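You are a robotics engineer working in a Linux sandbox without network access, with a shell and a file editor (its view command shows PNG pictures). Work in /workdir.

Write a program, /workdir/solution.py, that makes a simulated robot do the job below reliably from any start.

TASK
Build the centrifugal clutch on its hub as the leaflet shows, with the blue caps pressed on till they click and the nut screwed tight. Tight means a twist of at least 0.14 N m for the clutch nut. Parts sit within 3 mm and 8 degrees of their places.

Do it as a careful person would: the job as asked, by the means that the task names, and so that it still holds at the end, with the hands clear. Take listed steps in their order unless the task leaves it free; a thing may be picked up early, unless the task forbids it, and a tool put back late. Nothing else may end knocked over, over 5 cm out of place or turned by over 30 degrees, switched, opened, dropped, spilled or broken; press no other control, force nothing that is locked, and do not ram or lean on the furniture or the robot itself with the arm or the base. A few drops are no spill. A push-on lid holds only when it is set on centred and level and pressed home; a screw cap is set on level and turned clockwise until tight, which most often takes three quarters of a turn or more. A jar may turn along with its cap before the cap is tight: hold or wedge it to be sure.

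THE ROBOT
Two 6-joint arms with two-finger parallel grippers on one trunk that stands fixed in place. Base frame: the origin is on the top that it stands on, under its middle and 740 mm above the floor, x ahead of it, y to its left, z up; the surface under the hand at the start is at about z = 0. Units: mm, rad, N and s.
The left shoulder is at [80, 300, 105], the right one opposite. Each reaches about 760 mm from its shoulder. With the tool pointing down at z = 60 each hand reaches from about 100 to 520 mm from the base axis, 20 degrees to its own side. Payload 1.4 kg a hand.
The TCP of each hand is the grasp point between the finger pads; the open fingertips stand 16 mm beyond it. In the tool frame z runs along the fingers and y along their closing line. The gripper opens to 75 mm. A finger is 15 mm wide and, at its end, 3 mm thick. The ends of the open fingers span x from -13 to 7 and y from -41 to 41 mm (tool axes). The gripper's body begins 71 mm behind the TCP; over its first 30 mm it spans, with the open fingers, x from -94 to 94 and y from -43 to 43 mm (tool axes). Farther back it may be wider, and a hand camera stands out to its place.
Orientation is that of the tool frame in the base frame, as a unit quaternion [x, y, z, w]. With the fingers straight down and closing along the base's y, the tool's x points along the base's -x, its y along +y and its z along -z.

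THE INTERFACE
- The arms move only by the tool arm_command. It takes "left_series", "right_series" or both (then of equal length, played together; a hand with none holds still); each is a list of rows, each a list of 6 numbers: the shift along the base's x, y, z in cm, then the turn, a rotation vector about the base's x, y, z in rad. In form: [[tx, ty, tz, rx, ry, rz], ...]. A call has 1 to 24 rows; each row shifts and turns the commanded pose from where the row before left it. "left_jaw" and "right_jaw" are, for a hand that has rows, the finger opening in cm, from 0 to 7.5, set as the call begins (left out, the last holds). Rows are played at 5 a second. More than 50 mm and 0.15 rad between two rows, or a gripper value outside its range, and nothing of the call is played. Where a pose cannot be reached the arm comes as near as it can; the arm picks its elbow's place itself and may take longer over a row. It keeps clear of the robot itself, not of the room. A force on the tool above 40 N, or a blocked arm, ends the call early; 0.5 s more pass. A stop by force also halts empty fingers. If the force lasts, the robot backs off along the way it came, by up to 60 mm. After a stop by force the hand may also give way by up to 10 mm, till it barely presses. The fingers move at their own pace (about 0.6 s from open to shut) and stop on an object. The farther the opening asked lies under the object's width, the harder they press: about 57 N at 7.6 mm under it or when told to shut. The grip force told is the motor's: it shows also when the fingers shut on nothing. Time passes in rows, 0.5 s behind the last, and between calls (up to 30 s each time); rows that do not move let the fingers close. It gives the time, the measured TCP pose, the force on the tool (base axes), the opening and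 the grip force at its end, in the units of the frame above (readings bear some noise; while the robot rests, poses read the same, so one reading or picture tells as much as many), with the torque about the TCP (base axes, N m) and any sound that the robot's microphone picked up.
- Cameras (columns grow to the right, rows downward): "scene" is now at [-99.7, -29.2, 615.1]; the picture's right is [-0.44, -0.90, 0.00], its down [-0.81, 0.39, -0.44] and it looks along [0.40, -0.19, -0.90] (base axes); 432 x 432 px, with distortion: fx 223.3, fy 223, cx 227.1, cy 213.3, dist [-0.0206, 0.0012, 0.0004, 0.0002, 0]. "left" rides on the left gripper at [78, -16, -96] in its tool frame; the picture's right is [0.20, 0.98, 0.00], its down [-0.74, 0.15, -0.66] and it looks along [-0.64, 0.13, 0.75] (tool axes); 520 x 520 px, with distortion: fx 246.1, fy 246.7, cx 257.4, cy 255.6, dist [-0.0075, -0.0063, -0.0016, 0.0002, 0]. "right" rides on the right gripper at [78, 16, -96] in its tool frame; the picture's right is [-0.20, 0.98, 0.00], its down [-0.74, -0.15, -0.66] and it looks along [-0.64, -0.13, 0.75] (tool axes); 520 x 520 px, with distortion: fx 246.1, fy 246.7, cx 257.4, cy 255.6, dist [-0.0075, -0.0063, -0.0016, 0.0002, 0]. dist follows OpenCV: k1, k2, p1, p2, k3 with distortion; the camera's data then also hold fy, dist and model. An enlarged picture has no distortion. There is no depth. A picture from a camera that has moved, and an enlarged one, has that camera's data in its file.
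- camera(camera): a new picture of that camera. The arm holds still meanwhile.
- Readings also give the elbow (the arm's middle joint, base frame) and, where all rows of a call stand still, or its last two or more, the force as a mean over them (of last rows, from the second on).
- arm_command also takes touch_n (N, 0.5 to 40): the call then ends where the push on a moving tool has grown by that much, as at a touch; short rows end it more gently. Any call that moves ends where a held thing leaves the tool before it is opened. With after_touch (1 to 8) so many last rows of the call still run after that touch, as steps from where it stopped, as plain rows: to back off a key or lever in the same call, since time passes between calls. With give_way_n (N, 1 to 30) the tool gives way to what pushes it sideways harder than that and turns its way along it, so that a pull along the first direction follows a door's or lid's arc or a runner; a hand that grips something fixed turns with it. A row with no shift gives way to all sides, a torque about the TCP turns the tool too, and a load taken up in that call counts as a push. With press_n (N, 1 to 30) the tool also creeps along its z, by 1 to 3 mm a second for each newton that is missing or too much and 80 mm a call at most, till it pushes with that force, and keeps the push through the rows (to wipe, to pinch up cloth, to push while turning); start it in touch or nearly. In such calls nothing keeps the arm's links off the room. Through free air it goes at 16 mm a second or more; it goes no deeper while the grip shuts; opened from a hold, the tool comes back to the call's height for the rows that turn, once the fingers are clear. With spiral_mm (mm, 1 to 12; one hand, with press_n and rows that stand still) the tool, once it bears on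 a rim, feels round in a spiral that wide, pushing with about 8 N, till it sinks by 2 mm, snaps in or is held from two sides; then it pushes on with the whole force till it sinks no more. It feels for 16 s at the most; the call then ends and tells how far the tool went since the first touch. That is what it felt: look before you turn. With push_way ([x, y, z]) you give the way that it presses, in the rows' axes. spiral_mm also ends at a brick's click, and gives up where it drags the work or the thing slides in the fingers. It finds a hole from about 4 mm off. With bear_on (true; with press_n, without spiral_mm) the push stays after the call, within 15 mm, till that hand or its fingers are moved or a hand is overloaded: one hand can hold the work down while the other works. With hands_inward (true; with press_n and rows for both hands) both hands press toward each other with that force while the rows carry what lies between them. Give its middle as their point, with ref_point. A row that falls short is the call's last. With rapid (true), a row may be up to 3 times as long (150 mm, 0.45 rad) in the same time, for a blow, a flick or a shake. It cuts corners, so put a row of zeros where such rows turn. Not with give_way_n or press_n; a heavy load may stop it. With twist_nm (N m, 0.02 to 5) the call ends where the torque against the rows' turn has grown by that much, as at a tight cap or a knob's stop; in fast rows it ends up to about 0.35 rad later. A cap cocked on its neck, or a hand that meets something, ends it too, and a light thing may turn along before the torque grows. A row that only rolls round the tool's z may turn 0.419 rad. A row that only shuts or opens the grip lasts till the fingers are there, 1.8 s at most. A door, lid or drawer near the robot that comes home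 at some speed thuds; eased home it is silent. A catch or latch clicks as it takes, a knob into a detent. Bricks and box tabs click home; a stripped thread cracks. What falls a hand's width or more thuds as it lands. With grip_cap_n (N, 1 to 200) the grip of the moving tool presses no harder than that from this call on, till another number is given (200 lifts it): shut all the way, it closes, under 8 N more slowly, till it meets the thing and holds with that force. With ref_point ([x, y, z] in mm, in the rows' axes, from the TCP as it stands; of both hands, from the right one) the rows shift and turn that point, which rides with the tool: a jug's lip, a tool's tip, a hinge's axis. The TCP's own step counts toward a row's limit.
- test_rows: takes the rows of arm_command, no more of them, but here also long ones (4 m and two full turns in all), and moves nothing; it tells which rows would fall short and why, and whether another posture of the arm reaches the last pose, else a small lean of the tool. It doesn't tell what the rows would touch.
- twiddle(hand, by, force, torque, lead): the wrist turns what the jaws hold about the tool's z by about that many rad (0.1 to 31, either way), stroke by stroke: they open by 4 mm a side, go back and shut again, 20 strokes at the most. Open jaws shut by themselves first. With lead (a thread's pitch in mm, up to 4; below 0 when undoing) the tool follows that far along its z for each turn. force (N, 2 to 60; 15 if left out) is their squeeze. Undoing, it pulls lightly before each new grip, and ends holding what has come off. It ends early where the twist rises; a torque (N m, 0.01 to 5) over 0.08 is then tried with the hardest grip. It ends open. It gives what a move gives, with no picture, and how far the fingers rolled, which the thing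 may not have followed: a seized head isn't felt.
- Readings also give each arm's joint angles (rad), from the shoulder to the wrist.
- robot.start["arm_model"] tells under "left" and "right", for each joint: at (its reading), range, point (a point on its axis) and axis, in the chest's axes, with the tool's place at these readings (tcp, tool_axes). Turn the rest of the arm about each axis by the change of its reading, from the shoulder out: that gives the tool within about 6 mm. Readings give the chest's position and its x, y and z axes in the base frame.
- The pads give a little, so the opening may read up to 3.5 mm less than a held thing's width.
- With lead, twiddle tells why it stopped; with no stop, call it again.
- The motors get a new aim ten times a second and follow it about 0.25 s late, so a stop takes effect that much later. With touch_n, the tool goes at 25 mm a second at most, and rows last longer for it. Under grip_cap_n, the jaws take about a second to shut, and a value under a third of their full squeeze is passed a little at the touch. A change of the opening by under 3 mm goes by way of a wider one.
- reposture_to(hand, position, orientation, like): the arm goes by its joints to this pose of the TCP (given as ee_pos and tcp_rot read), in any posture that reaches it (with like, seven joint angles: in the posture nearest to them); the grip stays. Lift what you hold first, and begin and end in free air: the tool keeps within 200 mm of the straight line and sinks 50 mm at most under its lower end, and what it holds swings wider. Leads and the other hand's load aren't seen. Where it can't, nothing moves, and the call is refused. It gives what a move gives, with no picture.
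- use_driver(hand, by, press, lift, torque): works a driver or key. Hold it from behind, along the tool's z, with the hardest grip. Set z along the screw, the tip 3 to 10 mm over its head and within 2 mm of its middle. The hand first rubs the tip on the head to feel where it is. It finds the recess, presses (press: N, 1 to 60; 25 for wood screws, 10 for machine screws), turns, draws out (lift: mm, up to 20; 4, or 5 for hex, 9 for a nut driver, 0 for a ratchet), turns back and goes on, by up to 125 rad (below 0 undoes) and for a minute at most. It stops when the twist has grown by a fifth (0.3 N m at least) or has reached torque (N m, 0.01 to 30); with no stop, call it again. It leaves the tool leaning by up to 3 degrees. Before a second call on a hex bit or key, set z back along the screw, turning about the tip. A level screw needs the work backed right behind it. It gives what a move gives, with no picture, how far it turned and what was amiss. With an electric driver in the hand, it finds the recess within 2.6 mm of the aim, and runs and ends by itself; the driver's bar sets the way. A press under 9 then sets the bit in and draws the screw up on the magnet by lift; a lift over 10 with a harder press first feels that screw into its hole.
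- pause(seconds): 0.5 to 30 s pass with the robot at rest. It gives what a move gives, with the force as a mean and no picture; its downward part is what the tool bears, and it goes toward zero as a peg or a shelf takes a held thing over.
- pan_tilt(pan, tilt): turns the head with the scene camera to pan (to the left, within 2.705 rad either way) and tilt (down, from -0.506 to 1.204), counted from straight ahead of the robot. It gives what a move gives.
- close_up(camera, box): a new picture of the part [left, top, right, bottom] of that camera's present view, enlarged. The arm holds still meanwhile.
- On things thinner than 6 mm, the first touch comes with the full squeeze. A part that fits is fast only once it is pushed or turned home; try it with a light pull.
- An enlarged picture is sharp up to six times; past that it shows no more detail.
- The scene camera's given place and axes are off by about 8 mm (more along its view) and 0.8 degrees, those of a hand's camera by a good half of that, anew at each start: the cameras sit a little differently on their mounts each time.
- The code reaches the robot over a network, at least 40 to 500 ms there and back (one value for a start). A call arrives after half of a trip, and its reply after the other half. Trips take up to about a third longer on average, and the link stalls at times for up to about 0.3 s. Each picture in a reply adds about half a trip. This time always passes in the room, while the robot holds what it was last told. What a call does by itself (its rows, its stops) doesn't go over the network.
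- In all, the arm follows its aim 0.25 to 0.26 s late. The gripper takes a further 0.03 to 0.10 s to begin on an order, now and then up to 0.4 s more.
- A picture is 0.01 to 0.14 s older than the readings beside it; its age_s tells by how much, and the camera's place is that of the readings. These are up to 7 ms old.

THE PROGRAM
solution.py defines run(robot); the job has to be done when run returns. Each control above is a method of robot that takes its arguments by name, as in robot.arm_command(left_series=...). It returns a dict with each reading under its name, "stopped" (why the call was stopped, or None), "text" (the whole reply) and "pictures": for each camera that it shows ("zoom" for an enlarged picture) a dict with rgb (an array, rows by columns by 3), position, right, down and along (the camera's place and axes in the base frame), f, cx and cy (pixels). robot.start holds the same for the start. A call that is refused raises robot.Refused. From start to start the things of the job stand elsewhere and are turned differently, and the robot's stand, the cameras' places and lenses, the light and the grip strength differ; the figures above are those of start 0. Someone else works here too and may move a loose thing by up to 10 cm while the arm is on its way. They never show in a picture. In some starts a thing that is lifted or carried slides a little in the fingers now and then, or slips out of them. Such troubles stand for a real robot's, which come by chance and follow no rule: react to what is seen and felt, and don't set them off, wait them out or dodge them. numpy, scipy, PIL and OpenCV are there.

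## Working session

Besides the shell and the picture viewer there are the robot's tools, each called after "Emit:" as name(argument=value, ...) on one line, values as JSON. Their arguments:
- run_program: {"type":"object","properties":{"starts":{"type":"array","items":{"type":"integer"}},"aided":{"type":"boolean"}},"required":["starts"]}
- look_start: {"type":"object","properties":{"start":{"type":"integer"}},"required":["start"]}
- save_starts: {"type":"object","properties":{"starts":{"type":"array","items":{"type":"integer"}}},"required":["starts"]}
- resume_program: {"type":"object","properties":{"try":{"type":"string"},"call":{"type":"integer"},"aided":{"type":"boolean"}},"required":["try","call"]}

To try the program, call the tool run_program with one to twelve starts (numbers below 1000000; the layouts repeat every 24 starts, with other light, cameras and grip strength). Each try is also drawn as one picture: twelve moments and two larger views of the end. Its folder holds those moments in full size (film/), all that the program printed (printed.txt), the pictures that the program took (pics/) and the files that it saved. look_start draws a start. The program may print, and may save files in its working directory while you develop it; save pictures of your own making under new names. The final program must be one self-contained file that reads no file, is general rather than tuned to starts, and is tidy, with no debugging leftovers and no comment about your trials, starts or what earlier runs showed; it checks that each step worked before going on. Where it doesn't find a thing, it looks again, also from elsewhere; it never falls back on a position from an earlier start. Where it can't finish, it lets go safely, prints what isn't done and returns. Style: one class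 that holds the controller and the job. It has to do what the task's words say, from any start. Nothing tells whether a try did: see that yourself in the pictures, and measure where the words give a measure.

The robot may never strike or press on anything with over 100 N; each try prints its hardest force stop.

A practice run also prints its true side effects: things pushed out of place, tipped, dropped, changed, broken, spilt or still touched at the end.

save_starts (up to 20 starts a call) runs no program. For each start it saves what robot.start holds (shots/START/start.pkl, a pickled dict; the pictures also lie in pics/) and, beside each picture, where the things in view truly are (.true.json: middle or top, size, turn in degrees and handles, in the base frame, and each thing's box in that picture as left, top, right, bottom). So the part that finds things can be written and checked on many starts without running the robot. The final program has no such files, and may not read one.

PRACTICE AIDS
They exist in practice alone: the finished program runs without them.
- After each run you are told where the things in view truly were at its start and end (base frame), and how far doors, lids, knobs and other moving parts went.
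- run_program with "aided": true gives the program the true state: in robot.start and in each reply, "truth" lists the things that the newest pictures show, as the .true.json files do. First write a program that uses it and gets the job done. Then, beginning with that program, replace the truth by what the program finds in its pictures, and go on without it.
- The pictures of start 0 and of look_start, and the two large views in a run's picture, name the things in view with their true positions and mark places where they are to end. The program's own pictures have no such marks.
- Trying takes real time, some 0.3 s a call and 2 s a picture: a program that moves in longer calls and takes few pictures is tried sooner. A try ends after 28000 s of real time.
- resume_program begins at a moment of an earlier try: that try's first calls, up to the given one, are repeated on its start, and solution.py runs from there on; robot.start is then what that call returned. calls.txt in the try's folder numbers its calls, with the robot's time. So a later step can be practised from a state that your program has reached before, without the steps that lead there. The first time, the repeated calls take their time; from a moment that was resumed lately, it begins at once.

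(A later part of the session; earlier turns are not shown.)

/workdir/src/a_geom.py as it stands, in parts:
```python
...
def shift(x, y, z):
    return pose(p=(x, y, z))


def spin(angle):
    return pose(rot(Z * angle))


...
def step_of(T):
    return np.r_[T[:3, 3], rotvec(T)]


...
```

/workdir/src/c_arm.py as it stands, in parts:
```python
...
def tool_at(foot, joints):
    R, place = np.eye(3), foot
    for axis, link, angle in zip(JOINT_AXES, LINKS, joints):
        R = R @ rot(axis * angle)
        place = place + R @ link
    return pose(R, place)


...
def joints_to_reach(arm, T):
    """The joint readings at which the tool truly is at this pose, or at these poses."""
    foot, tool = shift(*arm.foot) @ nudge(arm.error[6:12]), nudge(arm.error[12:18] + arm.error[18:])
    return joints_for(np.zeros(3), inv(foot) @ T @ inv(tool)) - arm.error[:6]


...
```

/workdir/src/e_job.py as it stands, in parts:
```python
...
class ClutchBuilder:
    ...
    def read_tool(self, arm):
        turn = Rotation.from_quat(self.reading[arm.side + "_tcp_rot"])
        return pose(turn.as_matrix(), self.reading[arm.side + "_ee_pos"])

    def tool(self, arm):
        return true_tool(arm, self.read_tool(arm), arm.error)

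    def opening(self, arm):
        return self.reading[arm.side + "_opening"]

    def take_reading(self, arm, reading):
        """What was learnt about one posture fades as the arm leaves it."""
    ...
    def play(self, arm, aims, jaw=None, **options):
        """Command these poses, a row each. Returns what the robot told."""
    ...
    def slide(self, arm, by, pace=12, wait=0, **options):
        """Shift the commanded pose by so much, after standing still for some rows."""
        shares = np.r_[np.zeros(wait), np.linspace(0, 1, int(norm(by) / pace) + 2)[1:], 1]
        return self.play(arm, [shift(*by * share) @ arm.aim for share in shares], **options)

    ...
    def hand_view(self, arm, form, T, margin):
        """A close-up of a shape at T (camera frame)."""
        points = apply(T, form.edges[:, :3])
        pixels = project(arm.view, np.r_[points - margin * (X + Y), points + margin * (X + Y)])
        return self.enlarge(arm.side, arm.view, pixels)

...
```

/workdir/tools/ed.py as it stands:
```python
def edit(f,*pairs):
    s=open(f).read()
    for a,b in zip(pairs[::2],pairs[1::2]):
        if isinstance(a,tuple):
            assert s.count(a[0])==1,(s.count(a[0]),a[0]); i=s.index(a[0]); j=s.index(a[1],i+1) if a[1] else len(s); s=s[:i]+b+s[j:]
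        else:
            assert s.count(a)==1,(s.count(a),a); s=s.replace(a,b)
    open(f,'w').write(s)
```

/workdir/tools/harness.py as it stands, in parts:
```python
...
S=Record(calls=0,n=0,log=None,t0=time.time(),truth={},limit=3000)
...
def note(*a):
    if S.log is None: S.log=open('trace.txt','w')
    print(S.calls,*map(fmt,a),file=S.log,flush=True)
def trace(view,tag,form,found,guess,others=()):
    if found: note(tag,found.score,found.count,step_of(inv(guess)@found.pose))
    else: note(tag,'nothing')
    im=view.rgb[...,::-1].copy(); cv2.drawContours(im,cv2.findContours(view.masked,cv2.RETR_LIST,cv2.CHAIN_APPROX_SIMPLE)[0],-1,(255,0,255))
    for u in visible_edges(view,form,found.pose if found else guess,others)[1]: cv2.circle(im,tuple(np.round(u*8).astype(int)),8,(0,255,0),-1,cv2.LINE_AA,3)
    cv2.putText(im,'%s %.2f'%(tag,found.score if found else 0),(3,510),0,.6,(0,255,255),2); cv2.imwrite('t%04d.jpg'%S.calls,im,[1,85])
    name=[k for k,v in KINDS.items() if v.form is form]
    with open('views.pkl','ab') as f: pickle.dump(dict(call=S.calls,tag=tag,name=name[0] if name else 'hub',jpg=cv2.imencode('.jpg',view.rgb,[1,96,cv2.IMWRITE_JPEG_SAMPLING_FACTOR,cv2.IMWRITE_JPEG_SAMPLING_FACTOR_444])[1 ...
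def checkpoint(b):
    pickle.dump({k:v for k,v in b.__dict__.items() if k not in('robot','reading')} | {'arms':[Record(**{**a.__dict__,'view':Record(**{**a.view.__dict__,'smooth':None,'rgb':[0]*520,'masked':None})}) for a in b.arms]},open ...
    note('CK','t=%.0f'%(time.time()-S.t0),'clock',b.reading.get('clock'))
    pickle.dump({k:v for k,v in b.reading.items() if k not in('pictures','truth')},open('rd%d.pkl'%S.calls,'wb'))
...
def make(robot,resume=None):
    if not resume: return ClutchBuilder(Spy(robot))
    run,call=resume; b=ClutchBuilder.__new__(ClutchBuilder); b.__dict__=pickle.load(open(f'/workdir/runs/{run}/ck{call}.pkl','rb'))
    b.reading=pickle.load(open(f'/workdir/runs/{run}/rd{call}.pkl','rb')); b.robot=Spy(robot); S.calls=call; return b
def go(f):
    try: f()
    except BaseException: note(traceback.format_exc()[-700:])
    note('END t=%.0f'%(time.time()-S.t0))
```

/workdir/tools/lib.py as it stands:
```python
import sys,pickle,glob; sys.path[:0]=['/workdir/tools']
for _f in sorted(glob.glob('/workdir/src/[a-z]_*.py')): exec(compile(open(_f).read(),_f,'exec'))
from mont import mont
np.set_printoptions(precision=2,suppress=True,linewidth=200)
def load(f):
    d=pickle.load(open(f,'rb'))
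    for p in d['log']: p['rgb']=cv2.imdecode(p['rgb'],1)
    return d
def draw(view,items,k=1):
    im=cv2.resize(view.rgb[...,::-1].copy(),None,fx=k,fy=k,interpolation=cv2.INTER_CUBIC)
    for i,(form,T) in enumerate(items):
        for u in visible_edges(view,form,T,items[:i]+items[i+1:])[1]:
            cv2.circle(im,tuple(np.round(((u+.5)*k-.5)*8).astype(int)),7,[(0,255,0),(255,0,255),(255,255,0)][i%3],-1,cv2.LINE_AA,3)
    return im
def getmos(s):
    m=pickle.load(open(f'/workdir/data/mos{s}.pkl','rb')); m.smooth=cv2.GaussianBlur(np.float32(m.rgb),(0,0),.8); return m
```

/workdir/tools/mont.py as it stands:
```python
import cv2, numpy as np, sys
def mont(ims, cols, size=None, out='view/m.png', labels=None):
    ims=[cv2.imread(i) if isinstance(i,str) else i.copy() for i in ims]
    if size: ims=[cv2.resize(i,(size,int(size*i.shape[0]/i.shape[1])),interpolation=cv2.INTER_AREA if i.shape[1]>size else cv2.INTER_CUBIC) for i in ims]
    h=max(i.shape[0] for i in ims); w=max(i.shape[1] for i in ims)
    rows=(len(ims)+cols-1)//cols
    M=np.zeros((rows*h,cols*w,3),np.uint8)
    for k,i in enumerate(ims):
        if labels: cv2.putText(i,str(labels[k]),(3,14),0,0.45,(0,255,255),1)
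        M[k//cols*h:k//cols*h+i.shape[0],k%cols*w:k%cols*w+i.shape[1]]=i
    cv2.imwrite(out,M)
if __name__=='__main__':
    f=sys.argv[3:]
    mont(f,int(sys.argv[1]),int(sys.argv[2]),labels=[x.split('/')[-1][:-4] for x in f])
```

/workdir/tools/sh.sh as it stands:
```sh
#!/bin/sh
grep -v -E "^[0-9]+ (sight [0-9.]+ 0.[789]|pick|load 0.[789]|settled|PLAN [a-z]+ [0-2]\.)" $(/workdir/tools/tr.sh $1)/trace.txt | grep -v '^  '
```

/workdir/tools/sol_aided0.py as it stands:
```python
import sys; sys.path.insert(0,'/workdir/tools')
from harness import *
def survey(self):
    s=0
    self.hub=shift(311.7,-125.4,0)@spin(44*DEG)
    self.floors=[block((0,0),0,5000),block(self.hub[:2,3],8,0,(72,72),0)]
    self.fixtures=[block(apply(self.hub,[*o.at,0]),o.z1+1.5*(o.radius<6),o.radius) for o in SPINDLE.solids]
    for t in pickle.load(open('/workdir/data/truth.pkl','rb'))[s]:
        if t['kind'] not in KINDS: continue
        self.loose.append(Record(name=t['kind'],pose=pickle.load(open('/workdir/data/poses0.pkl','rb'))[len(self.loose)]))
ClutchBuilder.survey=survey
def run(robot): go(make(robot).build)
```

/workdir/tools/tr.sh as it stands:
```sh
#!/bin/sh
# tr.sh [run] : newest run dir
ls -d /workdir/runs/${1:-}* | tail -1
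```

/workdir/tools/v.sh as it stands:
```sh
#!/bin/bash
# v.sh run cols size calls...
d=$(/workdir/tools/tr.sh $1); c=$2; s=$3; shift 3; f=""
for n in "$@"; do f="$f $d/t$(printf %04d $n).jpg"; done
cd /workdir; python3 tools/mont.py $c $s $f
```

Emit:
resume_program(try="024_start0", call=414, aided=true)

```text
start 0: the program ran to its end; ended at 714 s after 50 calls; force stops 0; side effects: cl nut is still touched; picture: runs/025_start0/film.png
truly, at the start (base frame, mm): clutch shoe middle [165.0, -340.0, 8.0], turned -107.0 degrees; clutch shoe middle [434.0, -150.0, 8.0], turned 77.0 degrees; bronze pivot bush middle [255.0, 162.0, 17.0], turned -33.0 degrees; clutch shoe middle [249.0, -364.0, 8.0], turned -4.0 degrees; side plate middle [129.0, -520.0, 6.0], turned 174.0 degrees; needle bearing middle [311.0, -258.0, 24.0], turned 56.0 degrees; sprocket drum middle [451.0, -295.0, 24.0], turned 9.0 degrees; thrust washer middle [313.0, 38.0, 16.0], turned -103.0 degrees; blue retaining cap middle [250.0, 111.0, 14.0], turned -120.0 degrees; blue retaining cap middle [106.0, 170.0, 5.0], turned 134.0 degrees; clutch nut middle [264.0, -263.0, 8.0], turned 19.0 degrees; hand cleaner tin middle [665.0, 270.0, 50.0], turned -100.0 degrees; clutch leaflet middle [629.0, -130.0, 133.0], turned -90.0 degrees; rusty recoil spring middle [570.0, 520.0, 7.0], turned -90.0 degrees; scrap tray middle [170.0, 515.0, 14.0], turned -90.0 degrees; gasket set carton middle [675.0, -630.0, 55.0], turned -94.0 degrees
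truly, at the end (base frame, mm): sprocket drum middle [310.0, -130.0, 65.0], turned 14.0 degrees; thrust washer middle [310.0, -131.0, 91.0], turned -114.0 degrees; clutch nut middle [311.0, -130.0, 112.0], turned 74.0 degrees; clutch leaflet middle [629.0, -130.0, 133.0], turned -90.0 degrees
```

```bash
cd /workdir && tools/sh.sh
```

```text
414 CK t=283 clock 627.60
414 PLAN washer 5.85
417 sight 15.7 0.66 212 [11.6 -2.4 -1.4 -3.4 -0.5 -0.2]
422 grip 26.70 26.90
424 load 0.65 167 [-0.1 -0.1 1.9 -1.9 -0.0 0.0]
438 lowered 99.90 97.28 [-0.1 -0.5 8.0 -18.2 5.0 -0.2] [-4.2 9.6 -2.8] 26.70
439 lowered 94.30 97.33 [-0.3 -0.5 8.0 -18.7 5.4 -0.3] [-0.4 -2.8 3.8] 26.70
440 lowered 94.30 97.22 [-0.4 -0.6 7.9 -18.9 4.9 -0.3] [-1.1 3.4 1.1] 26.70
445 FITTED washer [-0.5 -0.7 1.4 0.3 -0.5 -0.0]
445 CK t=356 clock 678.30
456 grip 18.40 44.10
464 CK t=401 clock 713.20
464 Traceback (most recent call last):
RuntimeError: nut

464 END t=401
```

View /workdir/view/m.png

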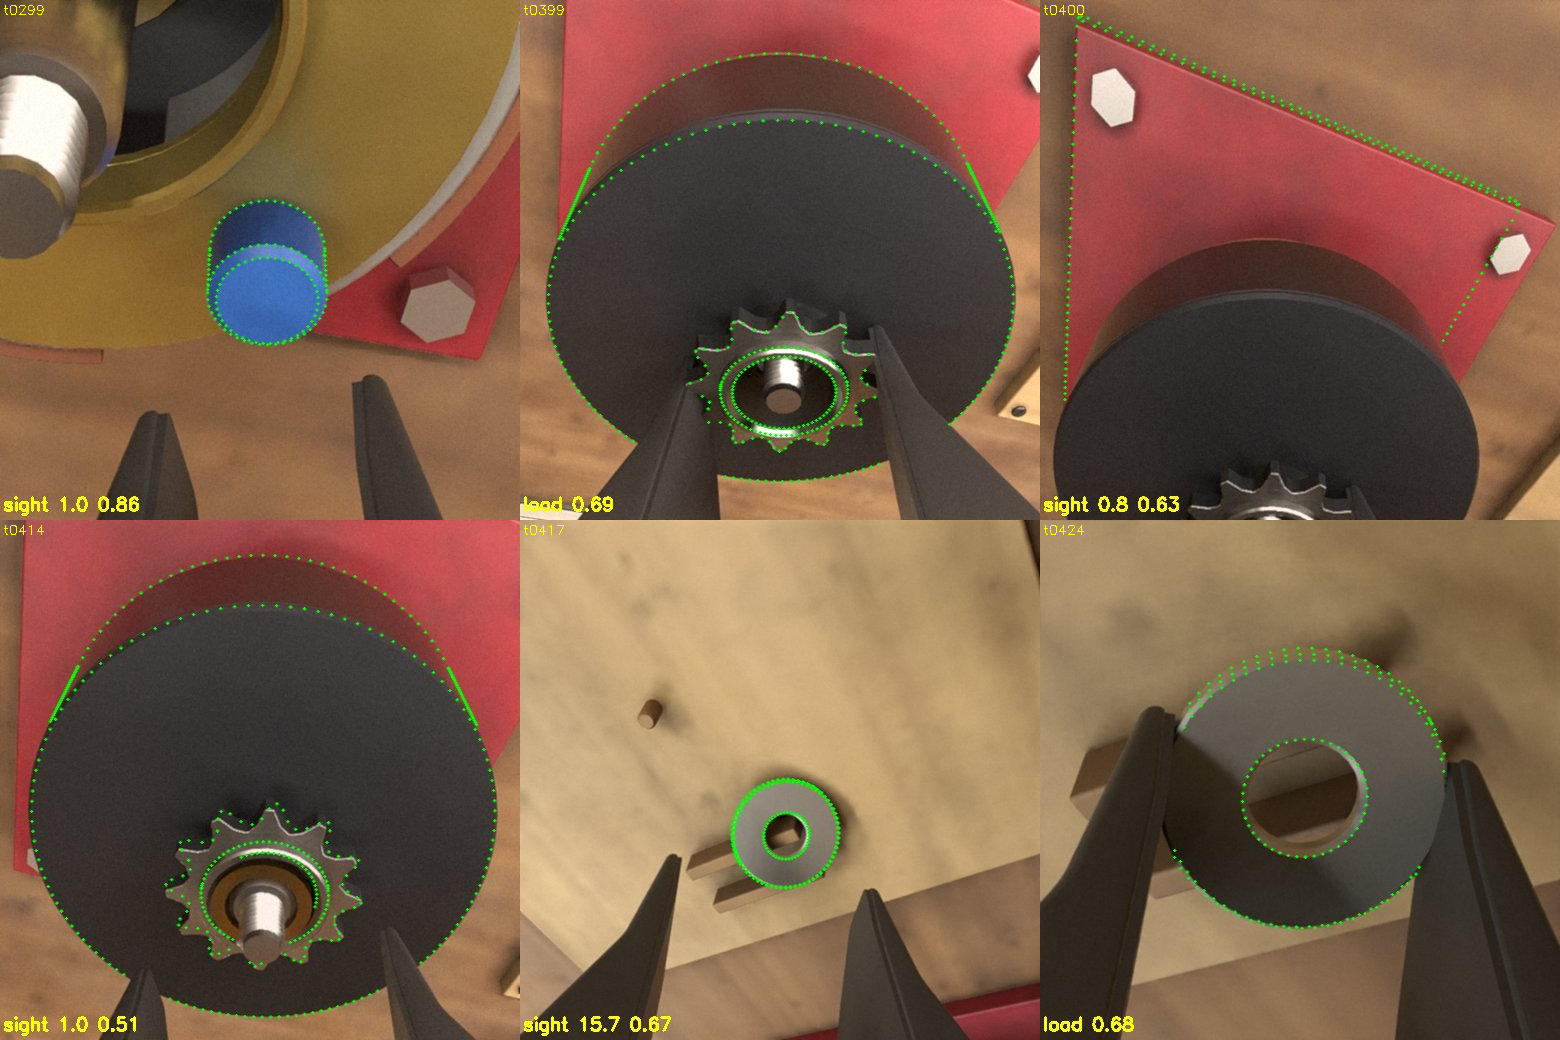

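```bash
cd /workdir && grep -E "^(39[0-9]|40[0-9]) " runs/024_start0/trace.txt; echo; grep -v lowered runs/025_start0/trace.txt | sed -n '3,40p'; tools/v.sh 025 4 400 $(grep -E "load|sight" runs/025_start0/trace.txt | awk '$1>425{print $1}' | sed -n '2p;3p;6p;7p;9p;12p;14p;15p')
```

```text
390 grip 42.40 57.00
392 load 0.74 413 [0.6 -0.2 1.6 -0.3 -0.3 0.2]
394 sight 1.4 0.91 194 [-0.5 -0.5 0.1 -0.5 -0.6 -0.1]
396 load 0.69 421 [5.1 1.7 1.0 2.3 -6.7 -1.0]
397 sight 0.8 0.81 176 [0.3 -0.1 -0.9 -0.5 -0.5 0.2]
399 load 0.69 420 [0.1 0.1 -0.1 0.1 -0.1 0.4]
400 sight 0.8 0.63 157 [2.1 -4.6 3.3 -0.5 -0.1 -0.2]
402 load 0.67 421 [0.1 0.0 0.0 -0.0 -0.1 -0.2]
403 sight 0.6 0.81 180 [-1.3 3.7 -1.5 0.5 0.4 0.0]
407 settled [-0.2 -0.2 -0.1 0.7 -0.9 -0.3]
408 lowered 54 42.17 [0.4 0.2 0.9 0.7 -0.7 -0.3] [1.1 0.3 -3.7] 42.40
409 lowered 41.30 40.34 [0.1 -0.1 -1.0 0.5 -0.0 -0.3] [1.3 2.2 2.8] 42.40

417 sight 15.7 0.66 212 [11.6 -2.4 -1.4 -3.4 -0.5 -0.2]
419 sight 3.0 0.77 211 [-0.3 -0.5 -2.4 4.3 -2.5 0.6]
421 pick washer [0.1 0.2 0.2 0.3 0.0 -0.1]
422 grip 26.70 26.90
424 load 0.65 167 [-0.1 -0.1 1.9 -1.9 -0.0 0.0]
426 sight 4.6 0.91 160 [-4.7 -7.9 -1.7 -0.5 2.3 0.2]
428 load 0.83 168 [0.0 0.0 0.4 -0.5 0.6 0.0]
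429 sight 0.6 0.96 150 [-1.1 0.2 -0.5 0.1 -0.0 -0.2]
431 load 0.83 168 [-0.0 -0.0 -0.0 -0.1 0.1 0.0]
432 sight 0.5 0.96 151 [-0.5 -0.7 -0.1 -0.0 0.0 -0.1]
434 load 0.83 168 [-0.0 -0.0 -0.0 -0.0 0.0 0.0]
435 sight 0.5 0.97 152 [0.4 -0.0 0.0 0.1 -0.2 -0.1]
437 settled [-0.0 -0.3 -0.5 -17.7 4.8 -0.3]
444 sight 1.3 0.83 219 [-1.3 -1.0 -0.5 -0.5 -0.6 -0.1]
445 sight 1.1 0.84 163 [-0.5 -0.7 1.5 0.3 -0.5 -0.0]
445 FITTED washer [-0.5 -0.7 1.4 0.3 -0.5 -0.0]
445 CK t=356 clock 678.30
445 PLAN nut 0.58
449 sight 3.2 0.87 203 [5.0 0.3 1.0 0.2 0.1 -0.1]
451 sight 1.4 0.84 204 [0.2 0.5 0.1 0.0 0.0 -0.1]
455 pick nut [1.0 -0.1 0.8 0.1 -0.0 0.1]
456 grip 18.40 44.10
458 load 0.81 116 [-1.0 -0.2 1.4 -0.2 -0.3 0.1]
460 sight 1.3 0.90 219 [-0.4 -0.3 -0.7 0.0 -0.1 -0.0]
462 load 0.80 116 [-0.1 0.0 -0.1 0.0 0.1 0.1]
463 sight 0.6 0.94 180 [0.2 -0.1 -0.1 -0.1 -0.4 0.1]
464 settled [0.0 0.5 0.0 -0.0 -0.1 0.0]
464 CK t=401 clock 713.20
464 Traceback (most recent call last):
  File "/workdir/tools/harness.py", line 44, in go
    try: f()
         ~^^
  File "/workdir/src/e_job.py", line 405, in build
    self.fit_next(name, seats, entries)
    ~~~~~~~~~~~~~^^^^^^^^^^^^^^^^^^^^^^
  File "/workdir/src/e_job.py", line 388, in fit_next
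    self.fit_part(plan, entries)
    ~~~~~~~~~~~~~^^^^^^^^^^^^^^^
```

View /workdir/view/m.png

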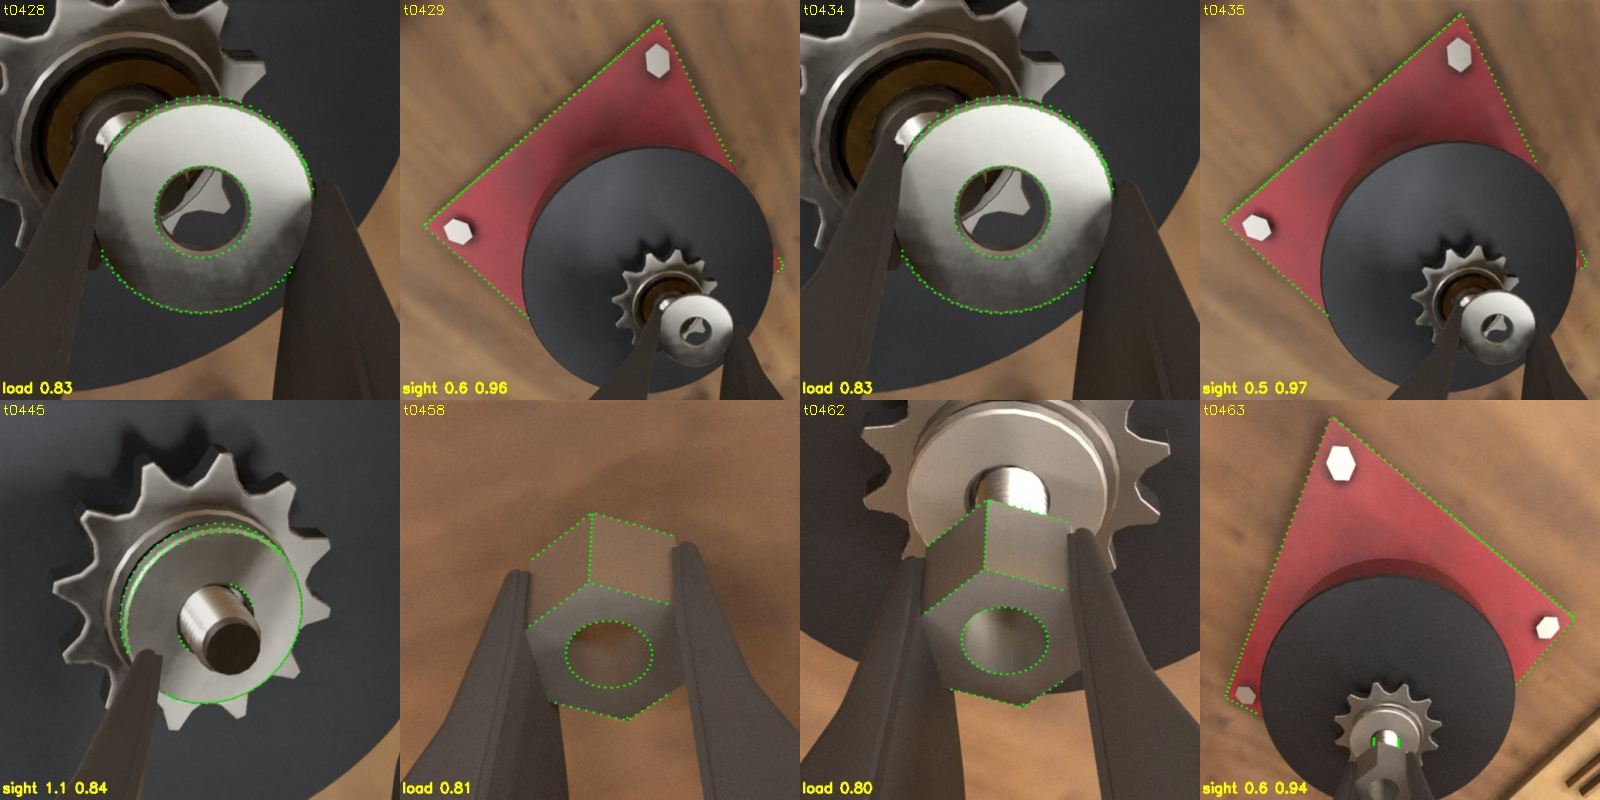

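```bash
cd /workdir && cat >> tools/harness.py <<'EOF'
def tru(word): return [(t['centre'],t['yaw'],t['tilt']) for t in (S.last.get('truth') or []) if word in t['name']]
EOF
cat > solution.py <<'EOF'
import sys; sys.path.insert(0,'/workdir/tools')
from sol_aided0 import *
def run(robot):
    b=make(robot,('025_start0',464)); arm=b.arms[1]
    def st(tag): note(tag,step_of(inv(b.dbg)@b.tool(arm)@inv(arm.grasp)),'q6 %.2f'%arm.joints[5],b.reading['right_ft_force'],str(b.reading['right_torque']),b.opening(arm),str(tru('nut')))
    def f():
        for k in range(4):
            b.slide(arm,-4*Z,4); st('down')
        note(str([t for t in S.last['truth'] if 'nut' in t['name']]))
        for k in range(4):
            b.take_reading(arm,b.robot.twiddle(hand='right',by=6.28 if k==0 else 25,force=20,torque=0.2,lead=1.5)); st('tw'); note(str({k:v for k,v in S.last.items() if not k.startswith(('left','right','truth','text','chest','head'))}))
            v=b.hand_view(arm,NUT,arm.mount@inv(arm.grasp),15); trace(v,'x',NUT,None,arm.mount@inv(arm.grasp))
    go(f)
EOF
```

```text
(no output)
```

Emit:
resume_program(try="025_start0", call=464, aided=true)

```text
start 0: the program ran to its end; ended at 827 s after 12 calls; force stops 0; side effects: none; picture: runs/026_start0/film.png
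truly, at the start (base frame, mm): clutch shoe middle [165.0, -340.0, 8.0], turned -107.0 degrees; clutch shoe middle [434.0, -150.0, 8.0], turned 77.0 degrees; bronze pivot bush middle [255.0, 162.0, 17.0], turned -33.0 degrees; clutch shoe middle [249.0, -364.0, 8.0], turned -4.0 degrees; side plate middle [129.0, -520.0, 6.0], turned 174.0 degrees; needle bearing middle [311.0, -258.0, 24.0], turned 56.0 degrees; sprocket drum middle [451.0, -295.0, 24.0], turned 9.0 degrees; thrust washer middle [313.0, 38.0, 16.0], turned -103.0 degrees; blue retaining cap middle [250.0, 111.0, 14.0], turned -120.0 degrees; blue retaining cap middle [106.0, 170.0, 5.0], turned 134.0 degrees; clutch nut middle [264.0, -263.0, 8.0], turned 19.0 degrees; hand cleaner tin middle [665.0, 270.0, 50.0], turned -100.0 degrees; clutch leaflet middle [629.0, -130.0, 133.0], turned -90.0 degrees; rusty recoil spring middle [570.0, 520.0, 7.0], turned -90.0 degrees; scrap tray middle [170.0, 515.0, 14.0], turned -90.0 degrees; gasket set carton middle [675.0, -630.0, 55.0], turned -94.0 degrees
truly, at the end (base frame, mm): sprocket drum middle [310.0, -130.0, 65.0], turned 14.0 degrees; thrust washer middle [310.0, -131.0, 91.0], turned -114.0 degrees; clutch nut middle [310.0, -130.0, 109.0], turned -18.0 degrees; clutch leaflet middle [629.0, -130.0, 133.0], turned -90.0 degrees
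```

```bash
cd /workdir && tools/sh.sh; python3 tools/mont.py 4 400 $(tools/tr.sh)/t*.jpg
```

```text
465 down [0.2 0.1 10.9 -0.2 -0.2 0.0] q6 -0.14 [1.1 1.2 -0.9] [-0.06, 0.06, -0.01] 18.40 [([310.0, -130.0, 109.0], 74.0, 0)]
466 down [0.0 0.2 10.6 -0.1 0.0 -0.0] q6 -0.14 [4.3 2.1 4.3] [-0.07, 0.22, -0.02] 18.40 [([310.0, -130.0, 109.0], 74.0, 0)]
467 down [-0.1 0.2 10.4 -0.1 0.4 0.0] q6 -0.14 [3.9 3.2 7.1] [-0.04, 0.08, 0.01] 18.40 [([310.0, -130.0, 109.0], 74.0, 0)]
468 down [-0.1 -0.0 10.3 -0.0 0.9 -0.0] q6 -0.14 [3.8 2.7 8.6] [-0.03, 0.17, -0.03] 18.40 [([310.0, -130.0, 109.0], 74.0, 0)]
468 [{'name': 'clutch nut', 'centre': [310.0, -130.0, 109.0], 'size': [19.0, 22.0, 15.0], 'yaw': 74.0, 'tilt': 0, 'foot_top_z': [102.0, 117.0]}]
469 TEXT twiddle fingers rolled: 1.972 | strokes: 5
469 tw [2.1 3.7 5.6 -1.2 0.8 -134.9] q6 2.05 [-0.5 -0.3 -0.5] [0.02, 0.02, -0.03] 74.80 [([310.0, -130.0, 109.0], -36.0, 0)]
469 {'stopped': None, 'clock': 794.1, 'fingers rolled': 1.972, 'strokes': 5, 'pictures': {}}
470 x nothing
471 TEXT twiddle fingers rolled: 0.0 | strokes: 0 | stopped: the grip shut on nothing
471 tw [17.8 10.3 0.4 2.8 -0.1 -135.9] q6 2.05 [0.9 -0.3 -0.1] [-0.01, -0.01, -0.01] 0.00 [([310.0, -130.0, 109.0], -18.0, 0)]
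471 {'stopped': 'the grip shut on nothing', 'clock': 820.0, 'fingers rolled': 0.0, 'strokes': 0, 'pictures': {}}
472 x nothing
473 TEXT twiddle fingers rolled: 0.0 | strokes: 0 | stopped: the jaws are shut, and hold nothing
473 tw [17.8 10.3 0.4 2.8 -0.1 -135.9] q6 2.05 [-0.2 1.1 -0.2] [-0.02, 0.01, -0.01] 0.00 [([310.0, -130.0, 109.0], -18.0, 0)]
473 {'stopped': 'the jaws are shut, and hold nothing', 'clock': 823.1, 'fingers rolled': 0.0, 'strokes': 0, 'pictures': {}}
474 x nothing
475 TEXT twiddle fingers rolled: 0.0 | strokes: 0 | stopped: the jaws are shut, and hold nothing
475 tw [17.8 10.3 0.4 2.8 -0.1 -135.9] q6 2.05 [0.1 -0.6 0.9] [0.0, -0.03, -0.02] 0.00 [([310.0, -130.0, 109.0], -18.0, 0)]
475 {'stopped': 'the jaws are shut, and hold nothing', 'clock': 826.1, 'fingers rolled': 0.0, 'strokes': 0, 'pictures': {}}
476 x nothing
476 END t=201
```

View /workdir/view/m.png

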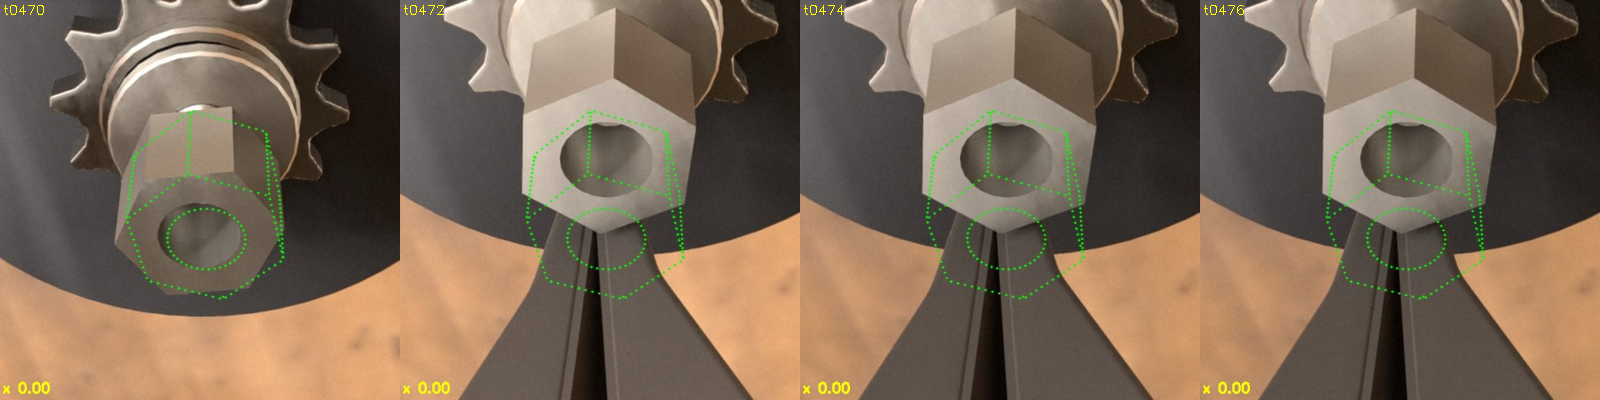

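```bash
cd /workdir && cat > solution.py <<'EOF'
import sys; sys.path.insert(0,'/workdir/tools')
from sol_aided0 import *
def run(robot):
    b=make(robot,('025_start0',464)); arm=b.arms[1]
    def st(tag):
        R=b.read_tool(arm)[:3,:3]; F=np.array(b.reading['right_ft_force']); t6=(b.reading['right_torque']+np.cross(R@[.044,0,0],F))@R[:,2]
        note(tag,step_of(inv(b.dbg)@b.tool(arm)@inv(arm.grasp)),'q6 %.2f'%arm.joints[5],F,'tz',b.reading['right_torque'][2],'t6',t6,b.opening(arm),str(tru('nut')),b.reading['stopped'])
    def rows(z,angles): return [tool_at(arm.foot,joints_to_reach(arm,b.dbg@shift(0,0,z)@spin(a*DEG)@arm.grasp)) for a in angles]
    def f():
        z=10
        b.slide(arm,-10*Z,4); st('down'); a0=0
        for k in range(22):
            try: b.play(arm,rows(z-4,np.r_[np.linspace(a0,-100,22),-100]),twist_nm=0.15)
            except RuntimeError: st('STOP'); break
            st('turn'); z=(inv(b.dbg)@b.tool(arm)@inv(arm.grasp))[2,3]
            b.play(arm,rows(z,[-100]),jaw=32)
            b.play(arm,rows(z,np.r_[np.linspace(-100,80,10),80,80]),rapid=True); a0=80
            if k<2: st('back')
            b.play(arm,rows(z,[80]),jaw=0,grip_cap_n=25)
        checkpoint(b)
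        for k in range(12):
            if k==3: b.play(arm,[arm.aim],jaw=0,grip_cap_n=200)
            b.play(arm,[arm.aim@spin(3*DEG)]*3); st('more')
    go(f)
EOF
```

```text
(no output)
```

Emit:
resume_program(try="025_start0", call=464, aided=true)

```text
start 0: the program ran to its end; ended at 738 s after 15 calls; force stops 0; side effects: cl nut is still touched; picture: runs/027_start0/film.png
truly, at the start (base frame, mm): clutch shoe middle [165.0, -340.0, 8.0], turned -107.0 degrees; clutch shoe middle [434.0, -150.0, 8.0], turned 77.0 degrees; bronze pivot bush middle [255.0, 162.0, 17.0], turned -33.0 degrees; clutch shoe middle [249.0, -364.0, 8.0], turned -4.0 degrees; side plate middle [129.0, -520.0, 6.0], turned 174.0 degrees; needle bearing middle [311.0, -258.0, 24.0], turned 56.0 degrees; sprocket drum middle [451.0, -295.0, 24.0], turned 9.0 degrees; thrust washer middle [313.0, 38.0, 16.0], turned -103.0 degrees; blue retaining cap middle [250.0, 111.0, 14.0], turned -120.0 degrees; blue retaining cap middle [106.0, 170.0, 5.0], turned 134.0 degrees; clutch nut middle [264.0, -263.0, 8.0], turned 19.0 degrees; hand cleaner tin middle [665.0, 270.0, 50.0], turned -100.0 degrees; clutch leaflet middle [629.0, -130.0, 133.0], turned -90.0 degrees; rusty recoil spring middle [570.0, 520.0, 7.0], turned -90.0 degrees; scrap tray middle [170.0, 515.0, 14.0], turned -90.0 degrees; gasket set carton middle [675.0, -630.0, 55.0], turned -94.0 degrees
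truly, at the end (base frame, mm): sprocket drum middle [310.0, -130.0, 65.0], turned 14.0 degrees; thrust washer middle [310.0, -131.0, 91.0], turned -114.0 degrees; clutch nut middle [310.0, -130.0, 109.0], turned 2.0 degrees; clutch leaflet middle [629.0, -130.0, 133.0], turned -90.0 degrees
```

```bash
cd /workdir && tools/sh.sh
```

```text
465 down [-0.0 0.1 10.5 -0.1 0.4 -0.0] q6 -0.14 [3.5 2.4 4.1] tz -0.03 t6 -0.00 18.40 [([310.0, -130.0, 109.0], 74.0, 0)] None
466 TEXT arm_command stopped in row 10 (right hand): the torque grew by the amount asked; the commanded pose is now the measured one
466 STOP [0.4 -0.1 10.3 0.3 -0.2 -36.6] q6 0.43 [-1.2 -1.1 -1.4] tz -0.05 t6 0.01 18.40 [([310.0, -130.0, 109.0], 37.0, 0)] stopped in row 10 (right hand): the torque grew by the amount asked; the commanded pose is now the measured one
466 CK t=10 clock 718.80
467 more [0.2 0.3 10.3 0.3 -0.3 -38.8] q6 0.46 [0.5 -0.8 0.7] tz 0.02 t6 -0.06 18.40 [([310.0, -130.0, 109.0], 35.0, 0)] None
468 more [0.3 0.3 10.3 0.3 -0.4 -41.8] q6 0.50 [0.4 0.6 0.6] tz 0.09 t6 -0.06 18.40 [([310.0, -130.0, 109.0], 32.0, 0)] None
469 more [0.2 0.2 10.3 0.5 -0.3 -45.0] q6 0.56 [1.8 0.9 0.8] tz 0.06 t6 -0.02 18.40 [([310.0, -130.0, 109.0], 29.0, 0)] None
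471 more [0.2 0.4 10.3 0.1 -0.2 -48.1] q6 0.60 [1.4 1.3 0.4] tz 0.07 t6 -0.01 18.40 [([310.0, -130.0, 109.0], 26.0, 0)] None
472 more [0.3 0.3 10.2 0.3 -0.3 -50.7] q6 0.64 [0.5 -0.3 0.7] tz 0.05 t6 -0.06 18.40 [([310.0, -130.0, 109.0], 23.0, 0)] None
473 more [0.2 0.1 10.2 0.2 -0.4 -53.6] q6 0.69 [1.1 0.6 -0.1] tz 0.04 t6 -0.00 18.40 [([310.0, -130.0, 109.0], 20.0, 0)] None
474 more [0.1 0.3 10.2 0.2 -0.1 -56.7] q6 0.74 [1.1 1.7 0.2] tz 0.07 t6 0.01 18.40 [([310.0, -130.0, 109.0], 17.0, 0)] None
475 more [0.2 0.4 10.1 0.2 -0.1 -59.9] q6 0.79 [2.1 0.9 1.6] tz 0.07 t6 -0.01 18.40 [([310.0, -130.0, 109.0], 14.0, 0)] None
476 more [0.2 0.3 10.2 0.2 -0.2 -62.5] q6 0.83 [1.4 0.7 1.1] tz 0.03 t6 0.02 18.40 [([310.0, -130.0, 109.0], 11.0, 0)] None
477 more [0.1 0.4 10.2 0.4 0.2 -65.9] q6 0.89 [1.4 1.2 0.9] tz 0.05 t6 0.02 18.40 [([310.0, -130.0, 109.0], 8.0, 0)] None
478 more [0.2 0.4 10.2 0.5 0.0 -68.8] q6 0.93 [0.8 1.0 -0.7] tz 0.02 t6 0.04 18.40 [([310.0, -130.0, 109.0], 5.0, 0)] None
479 more [0.2 0.4 10.1 0.4 0.1 -72.0] q6 0.98 [0.3 0.8 0.5] tz 0.02 t6 0.02 18.40 [([310.0, -130.0, 109.0], 2.0, 0)] None
479 END t=37
```

```bash
cd /workdir && python3 - <<'EOF'
import sys; sys.path.insert(0,'tools')
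from ed import edit
edit('solution.py','twist_nm=0.15','twist_nm=0.5',"st('turn'); z=","st('turn')\n            if b.reading['right_torque'][2]>.25: break\n            z=",'grip_cap_n=25','grip_cap_n=20')
EOF
```

```text
(no output)
```

Emit:
resume_program(try="025_start0", call=464, aided=true)

```text
start 0: the program ran to its end; ended at 1024 s after 102 calls; force stops 0; side effects: none; picture: runs/028_start0/film.png
truly, at the start (base frame, mm): clutch shoe middle [165.0, -340.0, 8.0], turned -107.0 degrees; clutch shoe middle [434.0, -150.0, 8.0], turned 77.0 degrees; bronze pivot bush middle [255.0, 162.0, 17.0], turned -33.0 degrees; clutch shoe middle [249.0, -364.0, 8.0], turned -4.0 degrees; side plate middle [129.0, -520.0, 6.0], turned 174.0 degrees; needle bearing middle [311.0, -258.0, 24.0], turned 56.0 degrees; sprocket drum middle [451.0, -295.0, 24.0], turned 9.0 degrees; thrust washer middle [313.0, 38.0, 16.0], turned -103.0 degrees; blue retaining cap middle [250.0, 111.0, 14.0], turned -120.0 degrees; blue retaining cap middle [106.0, 170.0, 5.0], turned 134.0 degrees; clutch nut middle [264.0, -263.0, 8.0], turned 19.0 degrees; hand cleaner tin middle [665.0, 270.0, 50.0], turned -100.0 degrees; clutch leaflet middle [629.0, -130.0, 133.0], turned -90.0 degrees; rusty recoil spring middle [570.0, 520.0, 7.0], turned -90.0 degrees; scrap tray middle [170.0, 515.0, 14.0], turned -90.0 degrees; gasket set carton middle [675.0, -630.0, 55.0], turned -94.0 degrees
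truly, at the end (base frame, mm): sprocket drum middle [310.0, -130.0, 65.0], turned 14.0 degrees; thrust washer middle [310.0, -131.0, 91.0], turned -114.0 degrees; clutch nut middle [310.0, -130.0, 105.0], turned 93.0 degrees; clutch leaflet middle [629.0, -130.0, 133.0], turned -90.0 degrees
```

```bash
cd /workdir && tools/sh.sh
```

```text
465 down [-0.0 0.2 10.5 -0.1 0.1 -0.0] q6 -0.14 [4.7 3.5 5.0] tz -0.01 t6 -0.02 18.40 [([310.0, -130.0, 109.0], 74.0, 0)] None
466 turn [-0.5 -1.0 9.9 0.4 0.3 -99.1] q6 1.44 [6.2 1.6 4.2] tz 0.06 t6 0.19 18.40 [([310.0, -130.0, 109.0], -26.0, 0)] None
468 back [-2.1 1.1 11.5 -0.2 -0.0 79.7] q6 -1.42 [1.8 0.1 1.3] tz -0.02 t6 -0.05 32.40 [([310.0, -130.0, 109.0], -26.0, 0)] None
470 turn [-0.4 -0.0 10.8 0.3 0.0 -99.5] q6 1.44 [0.2 0.5 1.3] tz 0.03 t6 -0.01 18.60 [([310.0, -130.0, 108.0], 154.0, 0)] None
472 back [-1.1 1.5 12.2 0.1 -0.0 79.9] q6 -1.43 [-2.0 -3.2 -1.9] tz 0.07 t6 0.08 31.60 [([310.0, -130.0, 108.0], 154.0, 0)] None
474 turn [-0.5 -0.3 11.6 0.5 0.1 -99.5] q6 1.44 [-0.2 -0.4 2.5] tz 0.05 t6 -0.07 18.60 [([310.0, -130.0, 107.0], -26.0, 0)] None
478 turn [-0.3 0.1 12.3 0.6 0.1 -99.5] q6 1.44 [0.5 0.6 1.9] tz 0.02 t6 0.01 18.60 [([310.0, -130.0, 107.0], 154.0, 0)] None
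482 turn [-0.3 -0.0 13.7 0.4 0.3 -99.5] q6 1.44 [1.9 1.3 3.6] tz 0.06 t6 0.04 18.40 [([310.0, -130.0, 106.0], -26.0, 0)] None
486 turn [-0.4 -0.6 15.7 0.6 -0.2 -99.6] q6 1.45 [3.7 2.1 2.8] tz 0.02 t6 0.16 18.40 [([310.0, -130.0, 105.0], 154.0, 0)] None
490 turn [-1.7 2.7 18.1 0.6 0.8 -99.6] q6 1.44 [-3.0 -1.9 -0.2] tz 0.06 t6 -0.21 0.00 [([310.0, -130.0, 105.0], 152.0, 0)] None
494 turn [-0.7 2.0 18.2 1.4 -0.1 -99.6] q6 1.44 [1.0 0.3 1.1] tz 0.07 t6 -0.03 0.00 [([310.0, -130.0, 105.0], 142.0, 0)] None
498 turn [-1.2 1.9 18.2 1.0 0.0 -99.5] q6 1.44 [0.6 0.0 1.7] tz 0.01 t6 0.01 0.00 [([310.0, -130.0, 105.0], 133.0, 0)] None
502 turn [-1.5 2.0 18.1 1.3 -0.2 -99.5] q6 1.44 [1.0 0.0 1.0] tz 0.05 t6 -0.01 0.00 [([310.0, -130.0, 105.0], 123.0, 0)] None
506 turn [-2.1 2.0 18.1 1.1 -0.1 -99.6] q6 1.44 [1.5 0.0 2.1] tz -0.01 t6 0.06 0.00 [([310.0, -130.0, 105.0], 115.0, 0)] None
510 turn [-2.4 2.7 18.2 1.1 0.2 -99.7] q6 1.45 [1.8 1.6 2.7] tz 0.02 t6 0.08 0.00 [([310.0, -130.0, 105.0], 107.0, 0)] None
514 turn [-2.8 -0.7 18.0 0.5 -0.6 -99.5] q6 1.44 [1.1 1.5 1.3] tz 0.05 t6 0.02 0.00 [([310.0, -130.0, 105.0], 100.0, 0)] None
518 turn [-3.7 -0.5 18.5 0.3 -0.5 -100.1] q6 1.45 [1.6 1.0 0.0] tz 0.03 t6 0.05 0.00 [([310.0, -130.0, 105.0], 100.0, 0)] None
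522 turn [-5.0 0.5 18.4 0.2 -0.2 -100.0] q6 1.45 [5.1 3.3 2.7] tz 0.00 t6 0.26 0.00 [([310.0, -130.0, 105.0], 96.0, 0)] None
526 turn [-5.0 -0.6 18.1 0.6 -0.5 -99.9] q6 1.45 [1.3 2.4 1.1] tz 0.01 t6 0.09 0.00 [([310.0, -130.0, 105.0], 95.0, 0)] None
530 turn [-4.2 -1.6 18.1 0.8 -0.5 -100.0] q6 1.46 [0.2 0.2 2.3] tz 0.03 t6 -0.02 0.00 [([310.0, -130.0, 105.0], 95.0, 0)] None
534 turn [-3.9 -0.6 18.2 0.6 -0.6 -99.6] q6 1.45 [0.6 1.6 1.0] tz 0.01 t6 0.05 0.00 [([310.0, -130.0, 105.0], 95.0, 0)] None
538 turn [-5.5 -0.6 18.0 0.5 -0.5 -100.1] q6 1.46 [0.1 0.9 0.3] tz -0.01 t6 0.03 0.00 [([310.0, -130.0, 105.0], 94.0, 0)] None
542 turn [-6.9 -0.9 18.2 0.5 -0.5 -100.2] q6 1.46 [0.4 -0.2 0.7] tz 0.02 t6 -0.01 0.00 [([310.0, -130.0, 105.0], 93.0, 0)] None
546 turn [-7.2 -0.3 18.3 0.5 -0.2 -100.1] q6 1.46 [4.0 2.0 1.5] tz 0.05 t6 0.14 0.00 [([310.0, -130.0, 105.0], 93.0, 0)] None
550 turn [-7.1 -1.3 18.1 0.8 -0.6 -100.1] q6 1.46 [1.4 0.8 0.2] tz 0.02 t6 0.05 0.00 [([310.0, -130.0, 105.0], 93.0, 0)] None
553 CK t=316 clock 1004.10
554 more [-7.3 1.1 22.6 0.3 0.3 76.4] q6 -1.36 [-0.1 -1.2 -1.4] tz -0.03 t6 0.06 0.00 [([310.0, -130.0, 105.0], 93.0, 0)] None
555 more [-7.6 0.3 22.5 0.1 0.4 73.9] q6 -1.32 [-1.5 -0.2 -0.2] tz 0.05 t6 0.01 0.00 [([310.0, -130.0, 105.0], 93.0, 0)] None
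556 more [-7.8 -0.1 22.5 0.3 0.4 70.9] q6 -1.27 [0.3 -1.7 -1.2] tz 0.01 t6 0.01 0.00 [([310.0, -130.0, 105.0], 93.0, 0)] None
558 more [-7.6 -0.7 22.7 0.1 0.2 67.7] q6 -1.21 [-1.8 -0.7 -0.5] tz 0.00 t6 0.08 0.00 [([310.0, -130.0, 105.0], 93.0, 0)] None
559 more [-7.2 -0.4 22.1 0.1 0.3 64.8] q6 -1.17 [-0.7 -0.6 -1.3] tz 0.00 t6 0.04 0.00 [([310.0, -130.0, 105.0], 93.0, 0)] None
560 more [-8.1 -1.0 23.1 0.1 0.4 61.8] q6 -1.11 [-1.8 -0.1 -0.5] tz 0.02 t6 0.06 0.00 [([310.0, -130.0, 105.0], 93.0, 0)] None
561 more [-7.7 -0.7 22.6 0.1 0.5 59.0] q6 -1.07 [-1.2 -0.3 -0.9] tz 0.03 t6 0.02 0.00 [([310.0, -130.0, 105.0], 93.0, 0)] None
562 more [-8.8 -0.5 22.7 0.1 0.3 55.9] q6 -1.02 [-1.4 -1.0 -0.5] tz 0.01 t6 0.06 0.00 [([310.0, -130.0, 105.0], 93.0, 0)] None
563 more [-8.2 -0.4 22.4 -0.0 0.4 53.0] q6 -0.97 [-1.2 -0.4 -0.7] tz 0.02 t6 0.03 0.00 [([310.0, -130.0, 105.0], 93.0, 0)] None
564 more [-7.7 -0.4 22.6 0.1 0.5 49.8] q6 -0.92 [-1.7 -0.2 -1.1] tz 0.03 t6 0.04 0.00 [([310.0, -130.0, 105.0], 93.0, 0)] None
565 more [-8.0 -0.6 22.1 -0.1 0.2 46.9] q6 -0.87 [-1.2 -1.3 -1.1] tz 0.03 t6 0.02 0.00 [([310.0, -130.0, 105.0], 93.0, 0)] None
566 more [-8.1 -0.6 22.5 0.0 0.5 43.8] q6 -0.82 [3.6 3.3 1.6] tz 0.05 t6 -0.20 0.00 [([310.0, -130.0, 105.0], 93.0, 0)] None
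566 END t=333
```

```bash
cd /workdir && python3 - <<'EOF'
import sys; sys.path.insert(0,'tools')
from ed import edit
edit('solution.py',"z=(inv(b.dbg)@b.tool(arm)@inv(arm.grasp))[2,3]","z=max(z-.75,-1.5); checkpoint(b)","z=10\n","z=8.5\n","rows(z-4,","rows(z-1,","range(22)","range(15)")
EOF
```

```text
(no output)
```

Emit:
resume_program(try="025_start0", call=464, aided=true)

```text
start 0: the program ran to its end; ended at 902 s after 67 calls; force stops 0; side effects: cl nut is still touched; picture: runs/029_start0/film.png
truly, at the start (base frame, mm): clutch shoe middle [165.0, -340.0, 8.0], turned -107.0 degrees; clutch shoe middle [434.0, -150.0, 8.0], turned 77.0 degrees; bronze pivot bush middle [255.0, 162.0, 17.0], turned -33.0 degrees; clutch shoe middle [249.0, -364.0, 8.0], turned -4.0 degrees; side plate middle [129.0, -520.0, 6.0], turned 174.0 degrees; needle bearing middle [311.0, -258.0, 24.0], turned 56.0 degrees; sprocket drum middle [451.0, -295.0, 24.0], turned 9.0 degrees; thrust washer middle [313.0, 38.0, 16.0], turned -103.0 degrees; blue retaining cap middle [250.0, 111.0, 14.0], turned -120.0 degrees; blue retaining cap middle [106.0, 170.0, 5.0], turned 134.0 degrees; clutch nut middle [264.0, -263.0, 8.0], turned 19.0 degrees; hand cleaner tin middle [665.0, 270.0, 50.0], turned -100.0 degrees; clutch leaflet middle [629.0, -130.0, 133.0], turned -90.0 degrees; rusty recoil spring middle [570.0, 520.0, 7.0], turned -90.0 degrees; scrap tray middle [170.0, 515.0, 14.0], turned -90.0 degrees; gasket set carton middle [675.0, -630.0, 55.0], turned -94.0 degrees
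truly, at the end (base frame, mm): sprocket drum middle [310.0, -130.0, 65.0], turned 14.0 degrees; thrust washer middle [310.0, -131.0, 91.0], turned -115.0 degrees; clutch nut middle [310.0, -130.0, 100.0], turned 60.0 degrees; clutch leaflet middle [629.0, -130.0, 133.0], turned -90.0 degrees
```

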